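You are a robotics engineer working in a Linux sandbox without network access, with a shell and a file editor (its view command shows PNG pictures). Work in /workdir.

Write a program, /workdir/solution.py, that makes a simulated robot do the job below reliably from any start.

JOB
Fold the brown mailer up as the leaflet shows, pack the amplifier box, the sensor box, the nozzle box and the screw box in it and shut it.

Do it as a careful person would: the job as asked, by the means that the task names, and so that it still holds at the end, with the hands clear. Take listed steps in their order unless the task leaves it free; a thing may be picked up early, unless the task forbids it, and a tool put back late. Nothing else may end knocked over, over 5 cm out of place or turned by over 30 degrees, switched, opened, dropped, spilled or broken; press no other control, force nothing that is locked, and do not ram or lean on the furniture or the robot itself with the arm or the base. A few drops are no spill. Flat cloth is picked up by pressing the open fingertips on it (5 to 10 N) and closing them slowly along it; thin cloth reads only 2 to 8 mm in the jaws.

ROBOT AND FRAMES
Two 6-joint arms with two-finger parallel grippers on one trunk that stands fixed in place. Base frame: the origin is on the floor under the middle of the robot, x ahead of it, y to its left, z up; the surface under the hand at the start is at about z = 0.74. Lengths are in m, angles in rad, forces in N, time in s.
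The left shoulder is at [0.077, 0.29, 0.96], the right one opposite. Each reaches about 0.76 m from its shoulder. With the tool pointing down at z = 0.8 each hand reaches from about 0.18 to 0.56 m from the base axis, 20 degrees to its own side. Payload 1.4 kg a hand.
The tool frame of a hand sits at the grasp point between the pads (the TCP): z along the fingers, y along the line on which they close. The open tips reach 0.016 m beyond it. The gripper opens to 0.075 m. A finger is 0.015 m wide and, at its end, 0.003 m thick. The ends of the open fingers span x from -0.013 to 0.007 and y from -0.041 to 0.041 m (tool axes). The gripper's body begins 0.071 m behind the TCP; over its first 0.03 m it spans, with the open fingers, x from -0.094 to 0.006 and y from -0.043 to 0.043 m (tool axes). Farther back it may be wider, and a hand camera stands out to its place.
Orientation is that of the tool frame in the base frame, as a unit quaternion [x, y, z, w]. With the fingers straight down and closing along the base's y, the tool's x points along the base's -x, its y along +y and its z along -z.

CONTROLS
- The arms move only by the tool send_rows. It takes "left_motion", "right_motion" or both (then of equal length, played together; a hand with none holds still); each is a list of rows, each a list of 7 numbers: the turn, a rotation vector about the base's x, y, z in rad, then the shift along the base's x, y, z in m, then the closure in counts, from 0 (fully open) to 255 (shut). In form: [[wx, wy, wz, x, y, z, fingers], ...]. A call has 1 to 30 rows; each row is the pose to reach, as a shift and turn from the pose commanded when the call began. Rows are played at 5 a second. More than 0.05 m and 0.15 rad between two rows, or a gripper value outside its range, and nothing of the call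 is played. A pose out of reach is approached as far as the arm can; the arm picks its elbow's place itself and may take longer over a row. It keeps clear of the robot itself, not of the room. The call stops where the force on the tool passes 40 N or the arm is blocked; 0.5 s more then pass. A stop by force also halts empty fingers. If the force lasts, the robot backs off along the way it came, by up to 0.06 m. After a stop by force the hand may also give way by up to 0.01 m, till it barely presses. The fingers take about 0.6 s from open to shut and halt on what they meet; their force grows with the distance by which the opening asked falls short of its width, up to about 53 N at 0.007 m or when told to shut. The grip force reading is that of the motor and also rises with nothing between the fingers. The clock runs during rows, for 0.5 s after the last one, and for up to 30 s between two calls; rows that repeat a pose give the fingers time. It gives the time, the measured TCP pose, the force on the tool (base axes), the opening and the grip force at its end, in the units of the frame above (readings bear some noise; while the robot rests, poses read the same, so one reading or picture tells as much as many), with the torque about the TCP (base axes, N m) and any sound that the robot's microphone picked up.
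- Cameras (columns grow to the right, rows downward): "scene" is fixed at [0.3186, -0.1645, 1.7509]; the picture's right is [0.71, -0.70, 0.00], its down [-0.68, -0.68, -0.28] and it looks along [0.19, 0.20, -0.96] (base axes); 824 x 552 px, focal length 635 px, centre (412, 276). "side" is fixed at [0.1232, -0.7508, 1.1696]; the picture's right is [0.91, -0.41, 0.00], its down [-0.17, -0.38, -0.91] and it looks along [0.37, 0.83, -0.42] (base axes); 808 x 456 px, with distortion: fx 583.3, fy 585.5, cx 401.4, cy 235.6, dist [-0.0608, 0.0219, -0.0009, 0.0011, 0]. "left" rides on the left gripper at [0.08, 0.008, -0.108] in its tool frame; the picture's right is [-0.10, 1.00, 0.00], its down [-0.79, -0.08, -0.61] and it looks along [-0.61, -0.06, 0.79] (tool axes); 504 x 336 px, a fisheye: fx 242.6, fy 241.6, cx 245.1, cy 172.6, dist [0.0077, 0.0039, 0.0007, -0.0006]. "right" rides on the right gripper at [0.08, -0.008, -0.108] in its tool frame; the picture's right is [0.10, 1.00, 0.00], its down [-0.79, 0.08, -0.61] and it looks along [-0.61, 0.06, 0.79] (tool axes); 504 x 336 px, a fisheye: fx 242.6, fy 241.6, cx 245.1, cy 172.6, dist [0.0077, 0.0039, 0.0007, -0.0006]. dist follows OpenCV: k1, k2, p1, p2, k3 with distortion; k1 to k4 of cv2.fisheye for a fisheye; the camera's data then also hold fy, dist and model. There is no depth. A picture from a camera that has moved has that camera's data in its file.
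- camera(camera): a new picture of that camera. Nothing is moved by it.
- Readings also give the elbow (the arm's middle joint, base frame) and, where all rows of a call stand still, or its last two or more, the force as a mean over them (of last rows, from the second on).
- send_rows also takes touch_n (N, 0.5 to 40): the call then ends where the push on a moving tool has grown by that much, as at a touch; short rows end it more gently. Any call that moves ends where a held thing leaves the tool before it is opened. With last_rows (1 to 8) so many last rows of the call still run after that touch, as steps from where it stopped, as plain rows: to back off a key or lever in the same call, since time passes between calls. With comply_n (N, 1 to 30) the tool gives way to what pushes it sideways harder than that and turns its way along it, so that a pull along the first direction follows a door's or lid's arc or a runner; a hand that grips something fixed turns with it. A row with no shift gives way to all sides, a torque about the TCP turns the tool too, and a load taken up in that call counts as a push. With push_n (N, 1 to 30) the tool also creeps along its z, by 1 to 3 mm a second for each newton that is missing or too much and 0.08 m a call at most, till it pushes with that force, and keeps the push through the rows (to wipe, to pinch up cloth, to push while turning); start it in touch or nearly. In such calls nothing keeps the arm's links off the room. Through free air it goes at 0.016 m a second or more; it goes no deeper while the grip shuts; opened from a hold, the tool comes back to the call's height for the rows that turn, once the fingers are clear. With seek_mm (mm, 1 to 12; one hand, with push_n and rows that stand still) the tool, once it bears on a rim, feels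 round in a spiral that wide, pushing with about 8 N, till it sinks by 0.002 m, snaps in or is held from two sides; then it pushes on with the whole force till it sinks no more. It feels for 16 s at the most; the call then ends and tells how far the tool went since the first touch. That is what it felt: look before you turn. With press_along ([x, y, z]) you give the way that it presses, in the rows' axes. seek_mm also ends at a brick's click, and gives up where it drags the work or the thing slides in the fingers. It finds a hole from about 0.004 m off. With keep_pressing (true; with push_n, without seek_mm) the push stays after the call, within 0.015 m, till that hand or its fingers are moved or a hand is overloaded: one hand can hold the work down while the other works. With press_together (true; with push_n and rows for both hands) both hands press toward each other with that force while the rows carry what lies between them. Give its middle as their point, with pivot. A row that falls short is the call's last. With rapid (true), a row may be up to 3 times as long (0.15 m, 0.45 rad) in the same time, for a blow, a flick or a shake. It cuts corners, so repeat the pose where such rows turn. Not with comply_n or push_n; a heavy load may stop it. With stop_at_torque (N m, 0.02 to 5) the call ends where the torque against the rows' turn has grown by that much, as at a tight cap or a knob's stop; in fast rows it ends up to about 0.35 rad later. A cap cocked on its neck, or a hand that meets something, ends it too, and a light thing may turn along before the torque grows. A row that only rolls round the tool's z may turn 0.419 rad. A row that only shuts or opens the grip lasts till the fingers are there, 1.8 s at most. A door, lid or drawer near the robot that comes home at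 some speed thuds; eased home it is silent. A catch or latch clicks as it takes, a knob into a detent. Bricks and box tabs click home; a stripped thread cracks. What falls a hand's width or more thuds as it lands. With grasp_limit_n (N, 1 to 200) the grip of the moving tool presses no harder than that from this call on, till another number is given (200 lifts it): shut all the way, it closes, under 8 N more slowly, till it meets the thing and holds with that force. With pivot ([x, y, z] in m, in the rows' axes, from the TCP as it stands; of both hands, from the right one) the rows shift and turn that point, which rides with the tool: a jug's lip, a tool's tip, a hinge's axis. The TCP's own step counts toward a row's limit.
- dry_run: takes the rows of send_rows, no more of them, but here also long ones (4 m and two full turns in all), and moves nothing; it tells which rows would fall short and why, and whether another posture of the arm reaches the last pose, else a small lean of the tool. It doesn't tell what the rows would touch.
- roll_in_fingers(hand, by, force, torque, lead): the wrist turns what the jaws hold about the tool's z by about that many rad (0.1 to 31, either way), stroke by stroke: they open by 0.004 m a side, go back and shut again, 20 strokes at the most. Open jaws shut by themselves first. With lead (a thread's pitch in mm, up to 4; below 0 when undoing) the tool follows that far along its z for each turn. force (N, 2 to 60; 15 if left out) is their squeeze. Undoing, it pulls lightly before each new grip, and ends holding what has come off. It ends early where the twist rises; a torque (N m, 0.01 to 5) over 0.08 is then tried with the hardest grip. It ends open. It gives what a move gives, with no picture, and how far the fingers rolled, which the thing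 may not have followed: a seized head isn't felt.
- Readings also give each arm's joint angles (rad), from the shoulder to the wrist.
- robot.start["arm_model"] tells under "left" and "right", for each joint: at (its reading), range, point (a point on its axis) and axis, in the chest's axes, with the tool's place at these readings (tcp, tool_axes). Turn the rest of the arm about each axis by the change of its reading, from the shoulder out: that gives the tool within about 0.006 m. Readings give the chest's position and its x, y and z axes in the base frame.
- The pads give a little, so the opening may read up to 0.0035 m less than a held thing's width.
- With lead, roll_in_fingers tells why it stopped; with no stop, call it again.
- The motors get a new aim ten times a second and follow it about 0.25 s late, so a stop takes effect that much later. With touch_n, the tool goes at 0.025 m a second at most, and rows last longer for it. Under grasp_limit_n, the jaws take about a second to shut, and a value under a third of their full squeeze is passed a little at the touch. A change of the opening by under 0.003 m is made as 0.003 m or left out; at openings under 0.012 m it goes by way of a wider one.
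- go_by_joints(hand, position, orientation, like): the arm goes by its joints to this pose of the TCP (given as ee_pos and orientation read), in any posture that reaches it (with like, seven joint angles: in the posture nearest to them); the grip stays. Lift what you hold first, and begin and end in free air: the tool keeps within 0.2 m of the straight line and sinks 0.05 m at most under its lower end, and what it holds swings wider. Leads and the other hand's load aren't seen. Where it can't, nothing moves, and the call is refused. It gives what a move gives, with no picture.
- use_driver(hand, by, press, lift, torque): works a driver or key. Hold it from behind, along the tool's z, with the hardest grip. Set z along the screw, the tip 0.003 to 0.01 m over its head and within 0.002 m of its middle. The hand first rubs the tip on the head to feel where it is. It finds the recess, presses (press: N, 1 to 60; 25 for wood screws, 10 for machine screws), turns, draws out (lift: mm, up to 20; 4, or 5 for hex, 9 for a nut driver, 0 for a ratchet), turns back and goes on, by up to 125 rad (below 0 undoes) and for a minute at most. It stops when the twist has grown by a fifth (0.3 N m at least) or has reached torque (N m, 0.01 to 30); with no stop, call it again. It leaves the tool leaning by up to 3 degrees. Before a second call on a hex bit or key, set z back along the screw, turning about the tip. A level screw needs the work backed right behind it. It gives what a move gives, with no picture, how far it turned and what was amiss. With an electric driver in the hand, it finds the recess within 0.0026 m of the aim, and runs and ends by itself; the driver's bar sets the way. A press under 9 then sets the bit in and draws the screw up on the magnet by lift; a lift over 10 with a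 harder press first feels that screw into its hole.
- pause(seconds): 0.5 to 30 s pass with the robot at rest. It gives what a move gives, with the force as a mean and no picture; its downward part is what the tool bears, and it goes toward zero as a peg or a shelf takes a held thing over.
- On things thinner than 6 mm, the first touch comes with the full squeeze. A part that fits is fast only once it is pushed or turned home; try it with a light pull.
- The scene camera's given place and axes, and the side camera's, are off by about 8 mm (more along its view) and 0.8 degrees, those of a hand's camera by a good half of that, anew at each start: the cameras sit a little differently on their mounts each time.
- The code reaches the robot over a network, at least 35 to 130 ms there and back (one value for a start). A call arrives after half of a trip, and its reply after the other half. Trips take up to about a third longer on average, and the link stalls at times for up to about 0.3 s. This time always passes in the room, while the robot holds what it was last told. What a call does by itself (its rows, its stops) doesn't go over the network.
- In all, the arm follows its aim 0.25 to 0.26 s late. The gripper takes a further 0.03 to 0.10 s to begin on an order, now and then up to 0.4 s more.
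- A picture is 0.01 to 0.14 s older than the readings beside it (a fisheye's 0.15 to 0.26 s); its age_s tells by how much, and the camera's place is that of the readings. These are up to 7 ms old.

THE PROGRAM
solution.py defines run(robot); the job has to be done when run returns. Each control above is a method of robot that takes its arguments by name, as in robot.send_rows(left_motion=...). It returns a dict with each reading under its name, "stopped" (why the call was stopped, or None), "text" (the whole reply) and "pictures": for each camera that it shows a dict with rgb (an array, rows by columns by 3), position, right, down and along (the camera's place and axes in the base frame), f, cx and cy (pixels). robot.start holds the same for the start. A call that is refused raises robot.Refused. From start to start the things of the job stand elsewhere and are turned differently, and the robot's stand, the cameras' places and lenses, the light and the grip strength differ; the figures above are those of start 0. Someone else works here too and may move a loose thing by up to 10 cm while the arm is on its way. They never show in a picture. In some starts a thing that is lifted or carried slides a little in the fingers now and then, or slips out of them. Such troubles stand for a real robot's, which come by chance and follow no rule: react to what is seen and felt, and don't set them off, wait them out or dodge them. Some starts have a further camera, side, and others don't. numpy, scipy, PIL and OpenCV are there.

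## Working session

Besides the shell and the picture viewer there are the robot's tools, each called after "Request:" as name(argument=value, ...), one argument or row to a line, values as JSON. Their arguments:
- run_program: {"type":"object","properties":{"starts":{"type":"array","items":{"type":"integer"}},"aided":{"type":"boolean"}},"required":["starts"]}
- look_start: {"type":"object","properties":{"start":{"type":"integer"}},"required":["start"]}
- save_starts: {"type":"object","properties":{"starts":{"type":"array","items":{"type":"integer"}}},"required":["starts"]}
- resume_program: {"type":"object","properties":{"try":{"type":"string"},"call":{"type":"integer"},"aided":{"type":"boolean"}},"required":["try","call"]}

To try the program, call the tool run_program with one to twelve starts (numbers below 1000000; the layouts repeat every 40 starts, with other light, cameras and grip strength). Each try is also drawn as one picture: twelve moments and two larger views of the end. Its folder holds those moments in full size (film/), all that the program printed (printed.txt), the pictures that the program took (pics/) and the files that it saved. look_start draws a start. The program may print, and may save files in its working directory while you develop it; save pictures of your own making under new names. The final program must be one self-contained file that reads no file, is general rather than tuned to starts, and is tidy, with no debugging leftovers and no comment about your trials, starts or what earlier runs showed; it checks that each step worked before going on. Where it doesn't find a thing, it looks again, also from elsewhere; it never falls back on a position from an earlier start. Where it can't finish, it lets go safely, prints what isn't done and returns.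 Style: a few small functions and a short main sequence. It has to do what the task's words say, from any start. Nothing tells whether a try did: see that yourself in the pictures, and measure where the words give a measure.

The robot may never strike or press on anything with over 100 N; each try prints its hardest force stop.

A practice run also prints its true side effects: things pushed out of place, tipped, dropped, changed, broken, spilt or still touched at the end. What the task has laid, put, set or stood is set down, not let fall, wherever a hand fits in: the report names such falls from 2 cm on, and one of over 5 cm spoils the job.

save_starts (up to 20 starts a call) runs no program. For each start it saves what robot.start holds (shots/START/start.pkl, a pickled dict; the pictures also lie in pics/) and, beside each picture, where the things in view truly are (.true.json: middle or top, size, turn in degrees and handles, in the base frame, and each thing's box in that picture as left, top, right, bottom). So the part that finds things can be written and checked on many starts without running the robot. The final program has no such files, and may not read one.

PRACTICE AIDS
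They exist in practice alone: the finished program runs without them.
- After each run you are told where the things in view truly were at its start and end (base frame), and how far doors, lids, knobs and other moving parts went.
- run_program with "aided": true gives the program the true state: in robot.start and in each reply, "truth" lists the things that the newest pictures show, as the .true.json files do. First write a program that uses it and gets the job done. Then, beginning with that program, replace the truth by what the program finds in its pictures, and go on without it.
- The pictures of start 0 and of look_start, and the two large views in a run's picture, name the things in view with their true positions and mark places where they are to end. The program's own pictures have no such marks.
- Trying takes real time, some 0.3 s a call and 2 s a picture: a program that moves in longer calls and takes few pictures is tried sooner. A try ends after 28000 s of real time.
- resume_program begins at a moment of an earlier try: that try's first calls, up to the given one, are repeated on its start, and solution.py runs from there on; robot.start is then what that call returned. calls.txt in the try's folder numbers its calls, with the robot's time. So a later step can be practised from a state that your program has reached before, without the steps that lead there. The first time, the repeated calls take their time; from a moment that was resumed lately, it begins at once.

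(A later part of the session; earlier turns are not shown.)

```bash
cd /workdir; ls
```

```text
cal0.py
exp.py
geo.py
lib.py
log8.pkl
mk.py
mont.py
pics
planviews.py
runs
shots
sim.py
solution.py
src
start0
t.py
v
```

```bash
cd /workdir; wc -l src/*.py *.py; cat src/a_math.py src/b_arm.py
```

```text
    96 src/a_math.py
   182 src/b_arm.py
   137 src/c_vision.py
   124 src/d_calib.py
    62 src/dev.py
    57 src/e_model.py
   101 src/g_fold.py
    55 cal0.py
    16 exp.py
    23 geo.py
   759 lib.py
     9 mk.py
    15 mont.py
    12 planviews.py
    82 sim.py
   776 solution.py
    13 t.py
  2519 total
"""Fold a roll-end mailer with two arms, pack four small boxes in it and shut it.

Poses are 4x4 matrices. A hand's pose is that of the point between its fingertips.
The mailer's frame lies under the middle of its floor: u toward the lid, v to the left, z up.
"""
import cv2
import numpy as np
from scipy.ndimage import map_coordinates
from scipy.optimize import least_squares
from scipy.spatial.transform import Rotation

TABLE = 0.74
CARD = 0.003
TIP = 0.016
MM = 0.001
OPEN, SHUT = 0.075, 0.0
SIDES = {"left": 1, "right": -1}


class Failed(Exception):
    """A step could not be done."""


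# ---------------------------------------------------------------- geometry

def unit(v):
    return np.asarray(v, float) / np.linalg.norm(v)


def turn(w):
    return cv2.Rodrigues(np.asarray(w, float))[0]


def turn_of(R):
    return Rotation.from_matrix(R).as_rotvec()


def pose(R=np.eye(3), p=(0, 0, 0)):
    T = np.eye(4)
    T[:3, :3], T[:3, 3] = R, p
    return T


def inverse(T):
    return pose(T[:3, :3].T, -T[:3, :3].T @ T[:3, 3])


def apply(T, points):
    return np.asarray(points, float) @ T[:3, :3].T + T[:3, 3]


def shifted(T, by):
    return pose(T[:3, :3], T[:3, 3] + by)


def flat(x, y, yaw):
    """The pose of a thing that lies on the table."""
    return pose(turn([0, 0, yaw]), [x, y, TABLE])


def yaw_of(T):
    return np.arctan2(T[1, 0], T[0, 0])


def wrap(angle, period=2 * np.pi):
    return (angle + period / 2) % period - period / 2


def about(point, axis, angle):
    R = turn(unit(axis) * angle)
    return pose(R, point - R @ np.asarray(point, float))


def between(A, B, t):
    R = turn(t * turn_of(B[:3, :3] @ A[:3, :3].T)) @ A[:3, :3]
    return pose(R, A[:3, 3] + t * (B[:3, 3] - A[:3, 3]))


def gap(A, B):
    """Distance and angle between two poses."""
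    return np.linalg.norm(B[:3, 3] - A[:3, 3]), np.linalg.norm(turn_of(B[:3, :3] @ A[:3, :3].T))


def square(R):
    u, _, v = np.linalg.svd(np.asarray(R, float))
    return u @ v


def attitude(yaw=0, lean=0, toward=0):
    """Fingers down with the camera on the robot's side, turned by yaw, then leant so that
    they point toward the given bearing. All in degrees."""
    yaw, lean, toward = np.radians([yaw, lean, toward])
    down = np.diag([-1.0, 1, -1])
    return turn(lean * np.array([np.sin(toward), -np.cos(toward), 0])) @ turn([0, 0, yaw]) @ down


# ---------------------------------------------------------------- arms

JOINTS = [0, 1, 3, 4, 5, 6]
STIFFNESS = np.array([78.0, 75, 65, 11, 11, 10])
SLACK = np.zeros(3)
TO_TIP = pose(p=[0, 0, TIP])


class Arm:
    """One arm: its kinematics, what is known of its errors, and what it was last told."""

    def __init__(self, name, start):
        model, chest = start["arm_model"][name], np.array(start["chest position"])
        self.name, self.side = name, SIDES[name]
        self.home = np.array(model["at"])[JOINTS]
        self.limits = np.array(model["range"])[JOINTS]
        self.points = np.array(model["point"])[JOINTS] + chest
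        self.axes = np.array([unit(model["axis"][j]) for j in JOINTS])
        self.tool = pose(square(np.transpose(model["tool_axes"])), model["tcp"] + chest) @ TO_TIP
        self.offset, self.base = np.zeros(6), np.zeros(3)
        self.friction = np.radians([0.2, 0.78, 0.45, 0.4, 0.45, 0.35])
        self.lead, self.lens = np.zeros(6), None
        self.read(start)
        self.opening = self.width
        self.rebase()

    def read(self, reply):
        n = self.name
        self.reading = pose(Rotation.from_quat(reply[n + "_orientation"]).as_matrix(),
                            reply[n + "_ee_pos"]) @ TO_TIP
        self.joints = np.array(reply[n + "_joint angles"])[JOINTS]
        self.width = reply[n + "_gripper_width"]
        self.force = np.array(reply.get(n + "_mean force", reply[n + "_force"]))

    def rebase(self):
        """Take the place where the arm is for the one it was told to go to."""
        self.aim, self.lead, self.push = self.reading, np.zeros(6), SLACK
        self.goal_joints = self.joints + self.offset
        self.goal = self.true_pose()

    def chain(self, q):
        """The tips' pose, and each joint's axis and a point on it."""
        R, t, axes, points = np.eye(3), np.zeros(3), [], []
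        for axis, point, angle in zip(self.axes, self.points, q - self.home):
            axes.append(R @ axis)
            points.append(R @ point + t)
            r = turn(axis * angle)
            t, R = t + R @ (point - r @ point), R @ r
        return pose(R, t) @ self.tool, np.array(axes), np.array(points)

    def forward(self, q):
        return shifted(self.chain(q)[0], self.base)

    def true_pose(self):
        return self.forward(self.joints + self.offset)

    def solve(self, T, q=None, margin=0.02):
        """Joint angles for a true pose, and by how much they miss it."""
        q = self.goal_joints if q is None else q
        low, high = (self.limits + self.offset[:, None] + [margin, -margin]).T
        for _ in range(40):
            now, axes, points = self.chain(q)
            error = np.r_[T[:3, 3] - self.base - now[:3, 3],
                          0.1 * turn_of(T[:3, :3] @ now[:3, :3].T)]
            if np.linalg.norm(error) < 5e-5:
                break
            J = np.r_[np.cross(axes, now[:3, 3] - points).T, 0.1 * axes.T]
            for _ in range(2):
                step = J.T @ np.linalg.solve(J @ J.T + 2e-5 * np.eye(6), error)
                J = J * ~(((q <= low) & (step < 0)) | ((q >= high) & (step > 0)))
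            new = np.clip(q + step * min(1, 0.4 / (np.abs(step).max() + 1e-9)), low, high)
            if np.abs(new - q).max() < 1e-4:
                break
            q = new
        return q, np.linalg.norm(error)

    def order(self, q, push=SLACK):
        """The pose to command so that the soft joints come to q and the tips push as asked."""
        self.lead = np.clip(self.lead + 3 * (q - self.goal_joints), -self.friction, self.friction)
        self.goal_joints, self.push = q, push
        tips, axes, points = self.chain(q)
        told = q - self.offset + self.lead + np.cross(axes, tips[:3, 3] - points) @ push / STIFFNESS
        return self.chain(np.clip(told, *(self.limits + [0.004, -0.004]).T))[0]


def row_between(start, T, opening):
    shift = (T @ inverse(TO_TIP))[:3, 3] - (start @ inverse(TO_TIP))[:3, 3]
    counts = np.clip(255 * (1 - opening / OPEN), 0, 255)
    return [*map(float, turn_of(T[:3, :3] @ start[:3, :3].T)), *map(float, shift), float(counts)]


class Hands:
    """Moves both arms along paths of true poses."""

    def __init__(self, robot):
        self.robot = robot
        self.left, self.right = (Arm(name, robot.start) for name in SIDES)
        self.both = self.left, self.right
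        self.heard = ""

    def other(self, arm):
        return self.right if arm is self.left else self.left

    def take(self, reply):
        for arm in self.both:
            arm.read(reply)
        self.heard += reply["text"]
        return reply

    def picture(self, name):
        return self.robot.camera(camera=name)["pictures"][name]

    def jump(self, arm, T):
        """Go to a pose by the joints; this also makes the commanded pose known."""
        q, _ = arm.solve(T)
        aim = arm.order(q)
        tcp = aim @ inverse(TO_TIP)
        like = np.insert(q - arm.offset, 2, 0)
        reply = self.take(self.robot.go_by_joints(
            hand=arm.name, position=tcp[:3, 3].tolist(), like=like.tolist(),
            orientation=Rotation.from_matrix(tcp[:3, :3]).as_quat().tolist()))
        arm.aim, arm.goal = aim, T
        return reply

    def move(self, paths, speed=0.12, spin=0.55, **options):
        """paths maps arms to lists of waypoints. A waypoint is a pose, an opening, a push, or a
        tuple of such; what it leaves out stays. The arms pass their waypoints together.
        Returns why they were stopped, if they were."""
        steps = {arm: [] for arm in paths}
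        last = {arm: (arm.goal, arm.opening, arm.push) for arm in paths}
        for i in range(max(map(len, paths.values()))):
            ahead, count = {}, 1
            for arm, path in paths.items():
                ahead[arm] = waypoint(path[i], last[arm]) if i < len(path) else last[arm]
                (A, a, f), (B, b, g) = last[arm], ahead[arm]
                distance, angle = gap(A, B)
                count = max(count, 5 * distance / speed, 5 * angle / spin, abs(b - a) / 0.02,
                            np.linalg.norm(g - f) / 4)
            count = int(np.ceil(count - 1e-6))
            for arm in paths:
                (A, a, f), (B, b, g) = last[arm], ahead[arm]
                steps[arm] += [(between(A, B, t), a + (b - a) * t, f + (g - f) * t)
                               for t in np.arange(1, count + 1) / count]
            last = ahead
        return self.play(steps, **options)

    def play(self, steps, **options):
        rows = {arm: [] for arm in steps}
        previous = {arm: (arm.aim, arm.opening) for arm in steps}
        for i in range(len(next(iter(steps.values())))):
            now = {}
            for arm in steps:
                arm.goal, opening, push = steps[arm][i]
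                now[arm] = arm.order(arm.solve(arm.goal)[0], push), opening
            parts = max(int(np.ceil(max(d / 0.042, a / 0.14, 1e-6)))
                        for d, a in (gap(previous[arm][0], now[arm][0]) for arm in steps))
            for arm in steps:
                rows[arm] += [(between(previous[arm][0], now[arm][0], k / parts), now[arm][1])
                              for k in range(1, parts + 1)]
            previous = now
        for first in range(0, len(next(iter(rows.values()))), 30):
            batch = {arm: rows[arm][first:first + 30] for arm in rows}
            reply = self.take(self.robot.send_rows(**options, **{
                arm.name + "_motion": [row_between(arm.aim, *row) for row in batch[arm]]
                for arm in batch}))
            for arm in batch:
                arm.aim, arm.opening = batch[arm][-1]
            short = [arm for arm in batch if arm.name + " hand out of reach" in reply["text"]]
            for arm in batch if reply["stopped"] else short:
                arm.rebase()
            if reply["stopped"] or short:
                return reply["stopped"] or "out of reach"
        return None


def waypoint(item, last):
    state = list(last)
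    for part in item if isinstance(item, tuple) else (item,):
        state[(1, 2, 0)[np.ndim(part)]] = part
    return tuple(state)
```

```bash
cd /workdir; cat src/c_vision.py src/d_calib.py src/e_model.py
```

```text
# ---------------------------------------------------------------- cameras

class View:
    """A picture with its camera's lens and pose."""

    def __init__(self, data, T=None):
        self.data, self.rgb = data, data["rgb"]
        self.given = pose(square(np.c_[data["right"], data["down"], data["along"]]), data["position"])
        self.T = self.given if T is None else T
        colour = self.rgb.astype(np.float32) + 8
        self.grey = cv2.GaussianBlur(colour.mean(2), (0, 0), 0.6)
        self.brown = cv2.GaussianBlur((colour[..., 0] - colour[..., 2]) / colour.sum(2), (0, 0), 0.7)

    def project(self, points, T=None):
        x, y, z = np.moveaxis(apply(inverse(self.T if T is None else T), points), -1, 0)
        d = self.data
        if d.get("model") == "fisheye":
            r = np.hypot(x, y) + 1e-12
            angle = np.arctan2(r, z)
            scale = angle * np.polyval(np.r_[d["dist"][::-1], 1], angle ** 2) / r
            a, b = x * scale, y * scale
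        else:
            a, b = x / np.maximum(z, 0.01), y / np.maximum(z, 0.01)
            if "dist" in d:
                k1, k2, p1, p2, k3 = d["dist"]
                r2 = np.minimum(a * a + b * b, 2)
                scale = np.polyval([k3, k2, k1, 1], r2)
                a, b = (a * scale + 2 * p1 * a * b + p2 * (r2 + 2 * a * a),
                        b * scale + p1 * (r2 + 2 * b * b) + 2 * p2 * a * b)
        return np.stack([d["cx"] + d["f"] * a, d["cy"] + d.get("fy", d["f"]) * b], -1)

    def inside(self, pixels, border=3):
        height, width = self.grey.shape
        return ((pixels > border) & (pixels < [width - border, height - border])).all(-1)

    def sample(self, image, pixels):
        return map_coordinates(image, [pixels[..., 1] - 0.5, pixels[..., 0] - 0.5], order=1, mode="nearest")

    def plan(self, image, xs, ys, z=TABLE):
        """The picture as seen from straight above, on a level plane: rows are x, columns y."""
        x, y = np.meshgrid(xs, ys, indexing="ij")
        pixels = (self.project(np.stack([x, y, np.full_like(x, z)], -1)) - 0.5).astype(np.float32)
        return cv2.remap(image, pixels[..., 0], pixels[..., 1], cv2.INTER_LINEAR)


def nudge(T, x):
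    return pose(turn(x[:3]) @ T[:3, :3], T[:3, 3] + x[3:])


# ---------------------------------------------------------------- the flat blank

HALF_OUTLINE = MM * np.array([
    (-101.5, 0), (-104, 6.5), (-111.7, 9.5), (-111.7, 90), (-110, 90), (-108, 116), (-94, 140.5),
    (-61, 140.5), (-57, 136), (-57, 91.5), (-55.3, 91.5), (-55.3, 152.5), (-51.5, 153),
    (-48.8, 214.5), (-37, 214.5), (-37, 217.5), (-21, 217.5), (-21, 214.5), (21, 214.5),
    (21, 217.5), (37, 217.5), (37, 214.5), (48.8, 214.5), (51.5, 153), (55.3, 152.5),
    (55.3, 91.5), (57, 91.5), (57, 136), (61, 140.5), (94, 140.5), (108, 116), (110, 90),
    (112, 90), (112, 83), (114.5, 83), (117, 94), (122, 104), (131, 114), (143, 123), (159, 132),
    (194, 132), (209.5, 84.5), (217, 83), (217, 78.5), (250, 78.5), (263.5, 73), (270, 58), (270, 0)])
OUTLINE = np.r_[HALF_OUTLINE, HALF_OUTLINE[-2:0:-1] * [1, -1]]


def within(polygon, point):
    """How far a point lies inside a polygon; below zero outside."""
    return cv2.pointPolygonTest(np.float32(polygon / MM), tuple(map(float, point / MM)), True) * MM


def rim_points(polygon, step=0.004):
    """Points along a polygon's longer sides, with their outward normals."""
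    found = []
    for a, b in zip(polygon, np.roll(polygon, -1, 0)):
        length, along = np.linalg.norm(b - a), unit(b - a)
        normal = np.array([-along[1], along[0]])
        if length > 0.012:
            found += [np.r_[a + along * t, normal] for t in np.arange(0.003, length - 0.002, step)]
    found = np.array([f for f in found if within(polygon, f[:2] + 0.006 * f[2:]) < -0.003])
    return found[:, :2], found[:, 2:]


RIM, RIM_NORMALS = rim_points(OUTLINE)


def rim_hits(view, camera, reach):
    """Where brown ends near the blank's outline, for a camera pose in the blank's frame."""
    facing = ((camera[:2, 3] - RIM) * RIM_NORMALS).sum(1) > 0
    points = np.c_[RIM, np.where(facing, 0.0005, CARD)]
    pixels = view.project(points, camera)
    out = np.c_[RIM_NORMALS, np.zeros(len(RIM))] * MM
    along = view.project(points + np.cross(out, [0, 0, 1]), camera) - pixels
    normals = along[:, ::-1] * [1, -1] / np.linalg.norm(along, axis=1)[:, None]
    normals *= np.sign((normals * (view.project(points + out, camera) - pixels)).sum(1))[:, None]
    offsets = np.arange(-reach - 2, reach + 2.01, 0.25)
    line = pixels[:, None] + normals[:, None] * offsets[None, :, None]
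    brown, grey = view.sample(view.brown, line), view.sample(view.grey, line)
    fall = (brown[:, :-16] - brown[:, 16:] > 0.07) & (grey[:, 16:] > 0.6 * grey[:, :-16])
    slope = (brown[:, 5:-11] - brown[:, 11:-5]) * fall
    good = (slope.max(1) > 0) & view.inside(pixels)
    hits = pixels + normals * offsets[slope.argmax(1) + 8][:, None]
    return points[good], hits[good], normals[good]


def fit_outline(view, camera, place, size, reaches):
    """Fit the numbers x so that the outline, seen from place(camera, x), lies on the picture's.
    Returns the camera's pose in the blank's frame and how many points agree."""
    for reach in reaches:
        points, hits, normals = rim_hits(view, camera, reach)
        if len(points) < 30:
            return camera, 0
        fit = least_squares(lambda x: ((view.project(points, place(camera, x)) - hits) * normals).sum(1),
                            np.zeros(size), loss="cauchy", f_scale=max(0.5, reach / 5), x_scale="jac")
        camera = place(camera, fit.x)
    return camera, int((np.abs(fit.fun) < 1).sum())


def slide(camera, x):
    return pose(turn([0, 0, x[2]]), [x[0], x[1], 0]) @ camera


def find_blank(view):
    """The flat blank's pose in a picture from above, or None."""
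    cell, half = 0.004, 72
    xs, ys = np.arange(-0.15, 1.0, cell), np.arange(-0.7, 0.7, cell)
    bright = view.grey > 0.45 * np.median(view.grey[view.grey > np.percentile(view.grey, 50)])
    brown = view.plan(np.clip((view.brown - 0.09) / 0.05, -1, 1).astype(np.float32) * bright, xs, ys)
    best = -np.inf, None
    for yaw in np.radians(np.arange(0, 360, 4)):
        shape = np.zeros((2 * half + 1,) * 2, np.float32)
        corners = OUTLINE @ turn([0, 0, yaw])[:2, :2].T / cell + half
        cv2.fillPoly(shape, [np.int32(np.round(corners[:, ::-1]))], 1)
        shape = 2 * shape - cv2.dilate(shape, np.ones((13, 13)))
        _, score, _, (j, i) = cv2.minMaxLoc(cv2.matchTemplate(brown, shape, cv2.TM_CCORR))
        if score > best[0]:
            best = score, flat(xs[i + half], ys[j + half], yaw)
    camera, agree = fit_outline(view, inverse(best[1]) @ view.T, slide, 3, (10, 6, 4))
    return view.T @ inverse(camera) if agree > 60 else None


# ---------------------------------------------------------------- calibration

APEX = np.array([0.0045, 0.0025, 0.0])
LOOKS = [(0, 0, 0, 30, 40), (50, 35, -60, 0, 90), (-40, 30, -120, 20, 100), (-75, 45, -90, -10, 60),
         (-30, 40, -20, -30, -20), (40, 25, 30, -20, -40), (85, 15, -90, 10, -10), (0, 40, -70, 50, -30),
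         (-55, 10, 60, -10, 110), (20, 20, 150, 0, 130)]


def rest_pose(arm):
    return pose(attitude(), [0.24, 0.44 * arm.side, 0.95])


def park(hands, *arms):
    """Lift the hands and take them aside, out of the cameras' way."""
    arms = arms or hands.both
    hands.move({arm: [shifted(arm.goal, [0, 0, max(0.0, 0.92 - arm.goal[2, 3])]), rest_pose(arm)]
                for arm in arms}, speed=0.2)


def find_apex(views, guess):
    """The pixel of a fingertip's point, which stays dark in all of a hand's pictures."""
    grey = np.median([v.grey for v in views], 0)
    column, row = np.int32(guess)
    patch = cv2.resize(grey[row - 16:row + 20, column - 16:column + 16], None, fx=8, fy=8,
                       interpolation=cv2.INTER_CUBIC)
    dark = patch < (np.percentile(patch, 4) + np.percentile(patch, 70)) / 2
    _, labels, stats, _ = cv2.connectedComponentsWithStats(np.uint8(dark))
    rows, columns = np.nonzero(labels == 1 + stats[1:, cv2.CC_STAT_AREA].argmax())
    top = rows < rows.min() + 12
    return np.array([column - 16 + (columns[top].mean() + 0.5) / 8, row - 16 + rows.min() / 8])


def fit_lens(views, nominal):
    """The hand camera's true pose on the hand, from where it sees the open fingertips."""
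    tips = np.array([APEX * [1, s, 1] + [0, s * OPEN / 2, 0] for s in (-1, 1)])
    seen = np.array([find_apex(views, p) for p in views[0].project(tips, nominal)])
    fit = least_squares(lambda x: np.r_[(views[0].project(tips, nudge(nominal, x)) - seen).ravel() / 0.3,
                                        x[:3] / 0.004, x[3:] / 0.003], np.zeros(6))
    return nudge(nominal, fit.x)


def look_poses(arm, blank):
    """Varied poses from which the hand's camera sees the blank."""
    for yaw, lean, toward, dx, dy in LOOKS:
        place = [min(blank[0, 3], 0.44) + dx * MM, blank[1, 3] + dy * MM * arm.side, TABLE + 0.09]
        for back in np.arange(0, 0.13, 0.02):
            T = pose(attitude(yaw * arm.side, lean, toward * arm.side),
                     place + back * np.array([-0.5, arm.side, 0]))
            if arm.solve(T, arm.home, margin=0.08)[1] < MM:
                yield T
                break


def survey(hands, arm, blank):
    """Look at the blank from many postures. Returns the joints and camera pose for each."""
    views, shots, lags = [], [], []
    friction, arm.friction = arm.friction, np.zeros(6)
    for T in look_poses(arm, blank):
        before = arm.goal_joints
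        try:
            hands.jump(arm, T)
        except hands.robot.Refused:
            arm.goal_joints = before
            continue
        view = View(hands.picture(arm.name))
        views.append(view)
        lags.append(arm.goal_joints - arm.offset - arm.joints)
        nominal = inverse(arm.reading) @ view.given
        guess = inverse(blank) @ view.given
        if shots:
            guess = inverse(blank) @ drift @ view.given
        camera, agree = fit_outline(view, guess, slide, 3, (30, 18))
        camera, agree = fit_outline(view, camera, nudge, 6, (14, 8, 4, 3, 2))
        if agree > 90:
            shots.append((arm.joints, camera))
            drift = blank @ camera @ inverse(view.given)
    if len(shots) < 4:
        raise Failed(f"the {arm.name} camera did not see the blank often enough")
    arm.friction = 0.9 * (friction + 2 * np.median(np.abs(lags), 0)) / 3
    arm.lens = fit_lens(views, nominal)
    return shots


def fit_arms(arms, shots, blank):
    """Fit both arms' joint offsets and the blank's pose to the surveys."""
    def residuals(x):
        place = flat(*x[:3])
        out = [(x[:3] - start) / [0.02, 0.02, 0.05]]
        for arm, e in zip(arms, x[3:].reshape(2, -1)):
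            out += [e[:6] / 0.025, e[6:9] / 0.002, e[9:12] / 0.005, e[12:] / 0.0007]
            for joints, camera in shots[arm]:
                seen = place @ camera @ inverse(arm.lens) @ pose(turn(e[9:12]), e[12:])
                told = shifted(arm.chain(joints + e[:6])[0], e[6:9])
                out += [(seen[:3, 3] - told[:3, 3]) / 0.0011, turn_of(seen[:3, :3] @ told[:3, :3].T) / 0.006]
        return np.concatenate(out)

    start = np.r_[blank[:2, 3], yaw_of(blank)]
    x = least_squares(residuals, np.r_[start, np.zeros(30)], loss="soft_l1", f_scale=1.5).x
    for arm, e in zip(arms, x[3:].reshape(2, -1)):
        arm.goal_joints = arm.goal_joints - arm.offset + e[:6]
        arm.offset, arm.base = e[:6], e[6:9]
        arm.lens = inverse(pose(turn(e[9:12]), e[12:])) @ arm.lens
        arm.goal = arm.forward(arm.goal_joints)
    return flat(*x[:3])


def calibrate(hands):
    """Use the blank as a target to correct the arms and the scene camera.
    Returns the blank's pose and the scene camera's."""
    for arm in hands.both:
        hands.jump(arm, rest_pose(arm))
    scene = View(hands.picture("scene"))
    blank = find_blank(scene)
    if blank is None:
        raise Failed("the blank was not found")
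    shots = {}
    for arm in hands.both:
        shots[arm] = survey(hands, arm, blank)
        hands.jump(arm, rest_pose(arm))
    true_blank = fit_arms(hands.both, shots, blank)
    camera, _ = fit_outline(scene, inverse(blank) @ scene.T, nudge, 6, (4, 3, 2))
    return true_blank, true_blank @ camera


# ---------------------------------------------------------------- the mailer's panels

def mirrored(half):
    return half + [(u, -v) for u, v in reversed(half)]


def panel_table():
    """Each panel's parent, a point of its crease, its outward direction and its outline, in mm."""
    panels = {
        "floor": (None, (0, 0), (1, 0), mirrored([(-54, 93.2), (54, 93.2)])),
        "front": ("floor", (-54, 0), (-1, 0), mirrored([(-101.5, 0.1), (-104, 6.5), (-111.7, 9.5), (-111.7, 90), (-54, 90)])),
        "back": ("floor", (54, 0), (1, 0), mirrored([(54, 90), (112, 90)])),
        "lid": ("back", (112, 0), (1, 0), mirrored([(112, 82), (217, 82)])),
        "flap": ("lid", (217, 0), (1, 0), mirrored([(217, 78.5), (250, 78.5), (263.5, 73), (270, 58)]))}
    ear = [(57, 90), (57, 136), (61, 140.5), (94, 140.5), (108, 116), (110, 90)]
    for name, parent, crease, outline in (
            ("front ear", "front", 90, [(-u, v) for u, v in ear]),
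            ("back ear", "back", 90, ear),
            ("wing", "lid", 82, [(114.5, 82), (117, 94), (122, 104), (131, 114), (143, 123), (159, 132),
                                 (194, 132), (209.5, 84.5), (209.5, 82)]),
            ("outer", "floor", 93.2, [(-55.3, 93.2), (-55.3, 151.3), (55.3, 151.3), (55.3, 93.2)]),
            ("top", "outer", 151.3, [(-51.5, 151.3), (-51.5, 158.1), (51.5, 158.1), (51.5, 151.3)]),
            ("inner", "top", 158.1, [(-51.3, 158.1), (-48.8, 214.5), (48.8, 214.5), (51.3, 158.1)])):
        for side in (1, -1):
            panels[name, side] = (parent if parent in panels else (parent, side), (0, side * crease), (0, side),
                                  [(u, side * v) for u, v in outline])
    return panels


PANELS = panel_table()


class Mailer:
    """Where the mailer lies and how far each crease is bent, in degrees."""

    def __init__(self, place, angles=None):
        self.place, self.angles = place, {name: 0.0 for name in PANELS} | (angles or {})

    def bent(self, angles):
        return Mailer(self.place, self.angles | angles)

    def frame(self, name):
        """What takes a panel's points from where they lie in the flat blank to where they are."""
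        parent, point, (du, dv), _ = PANELS[name]
        if parent is None:
            return self.place
        return self.frame(parent) @ about(np.r_[point, 1.5] * MM, [dv, -du, 0], np.radians(self.angles[name]))

    def point(self, name, u, v, z=0):
        return apply(self.frame(name), MM * np.array([u, v, z]))

    def outward(self, name):
        return self.frame(name)[:3, :2] @ PANELS[name][2]

    def normal(self, name):
        """The way a panel moves as it is folded."""
        return self.frame(name)[:3, 2]
```

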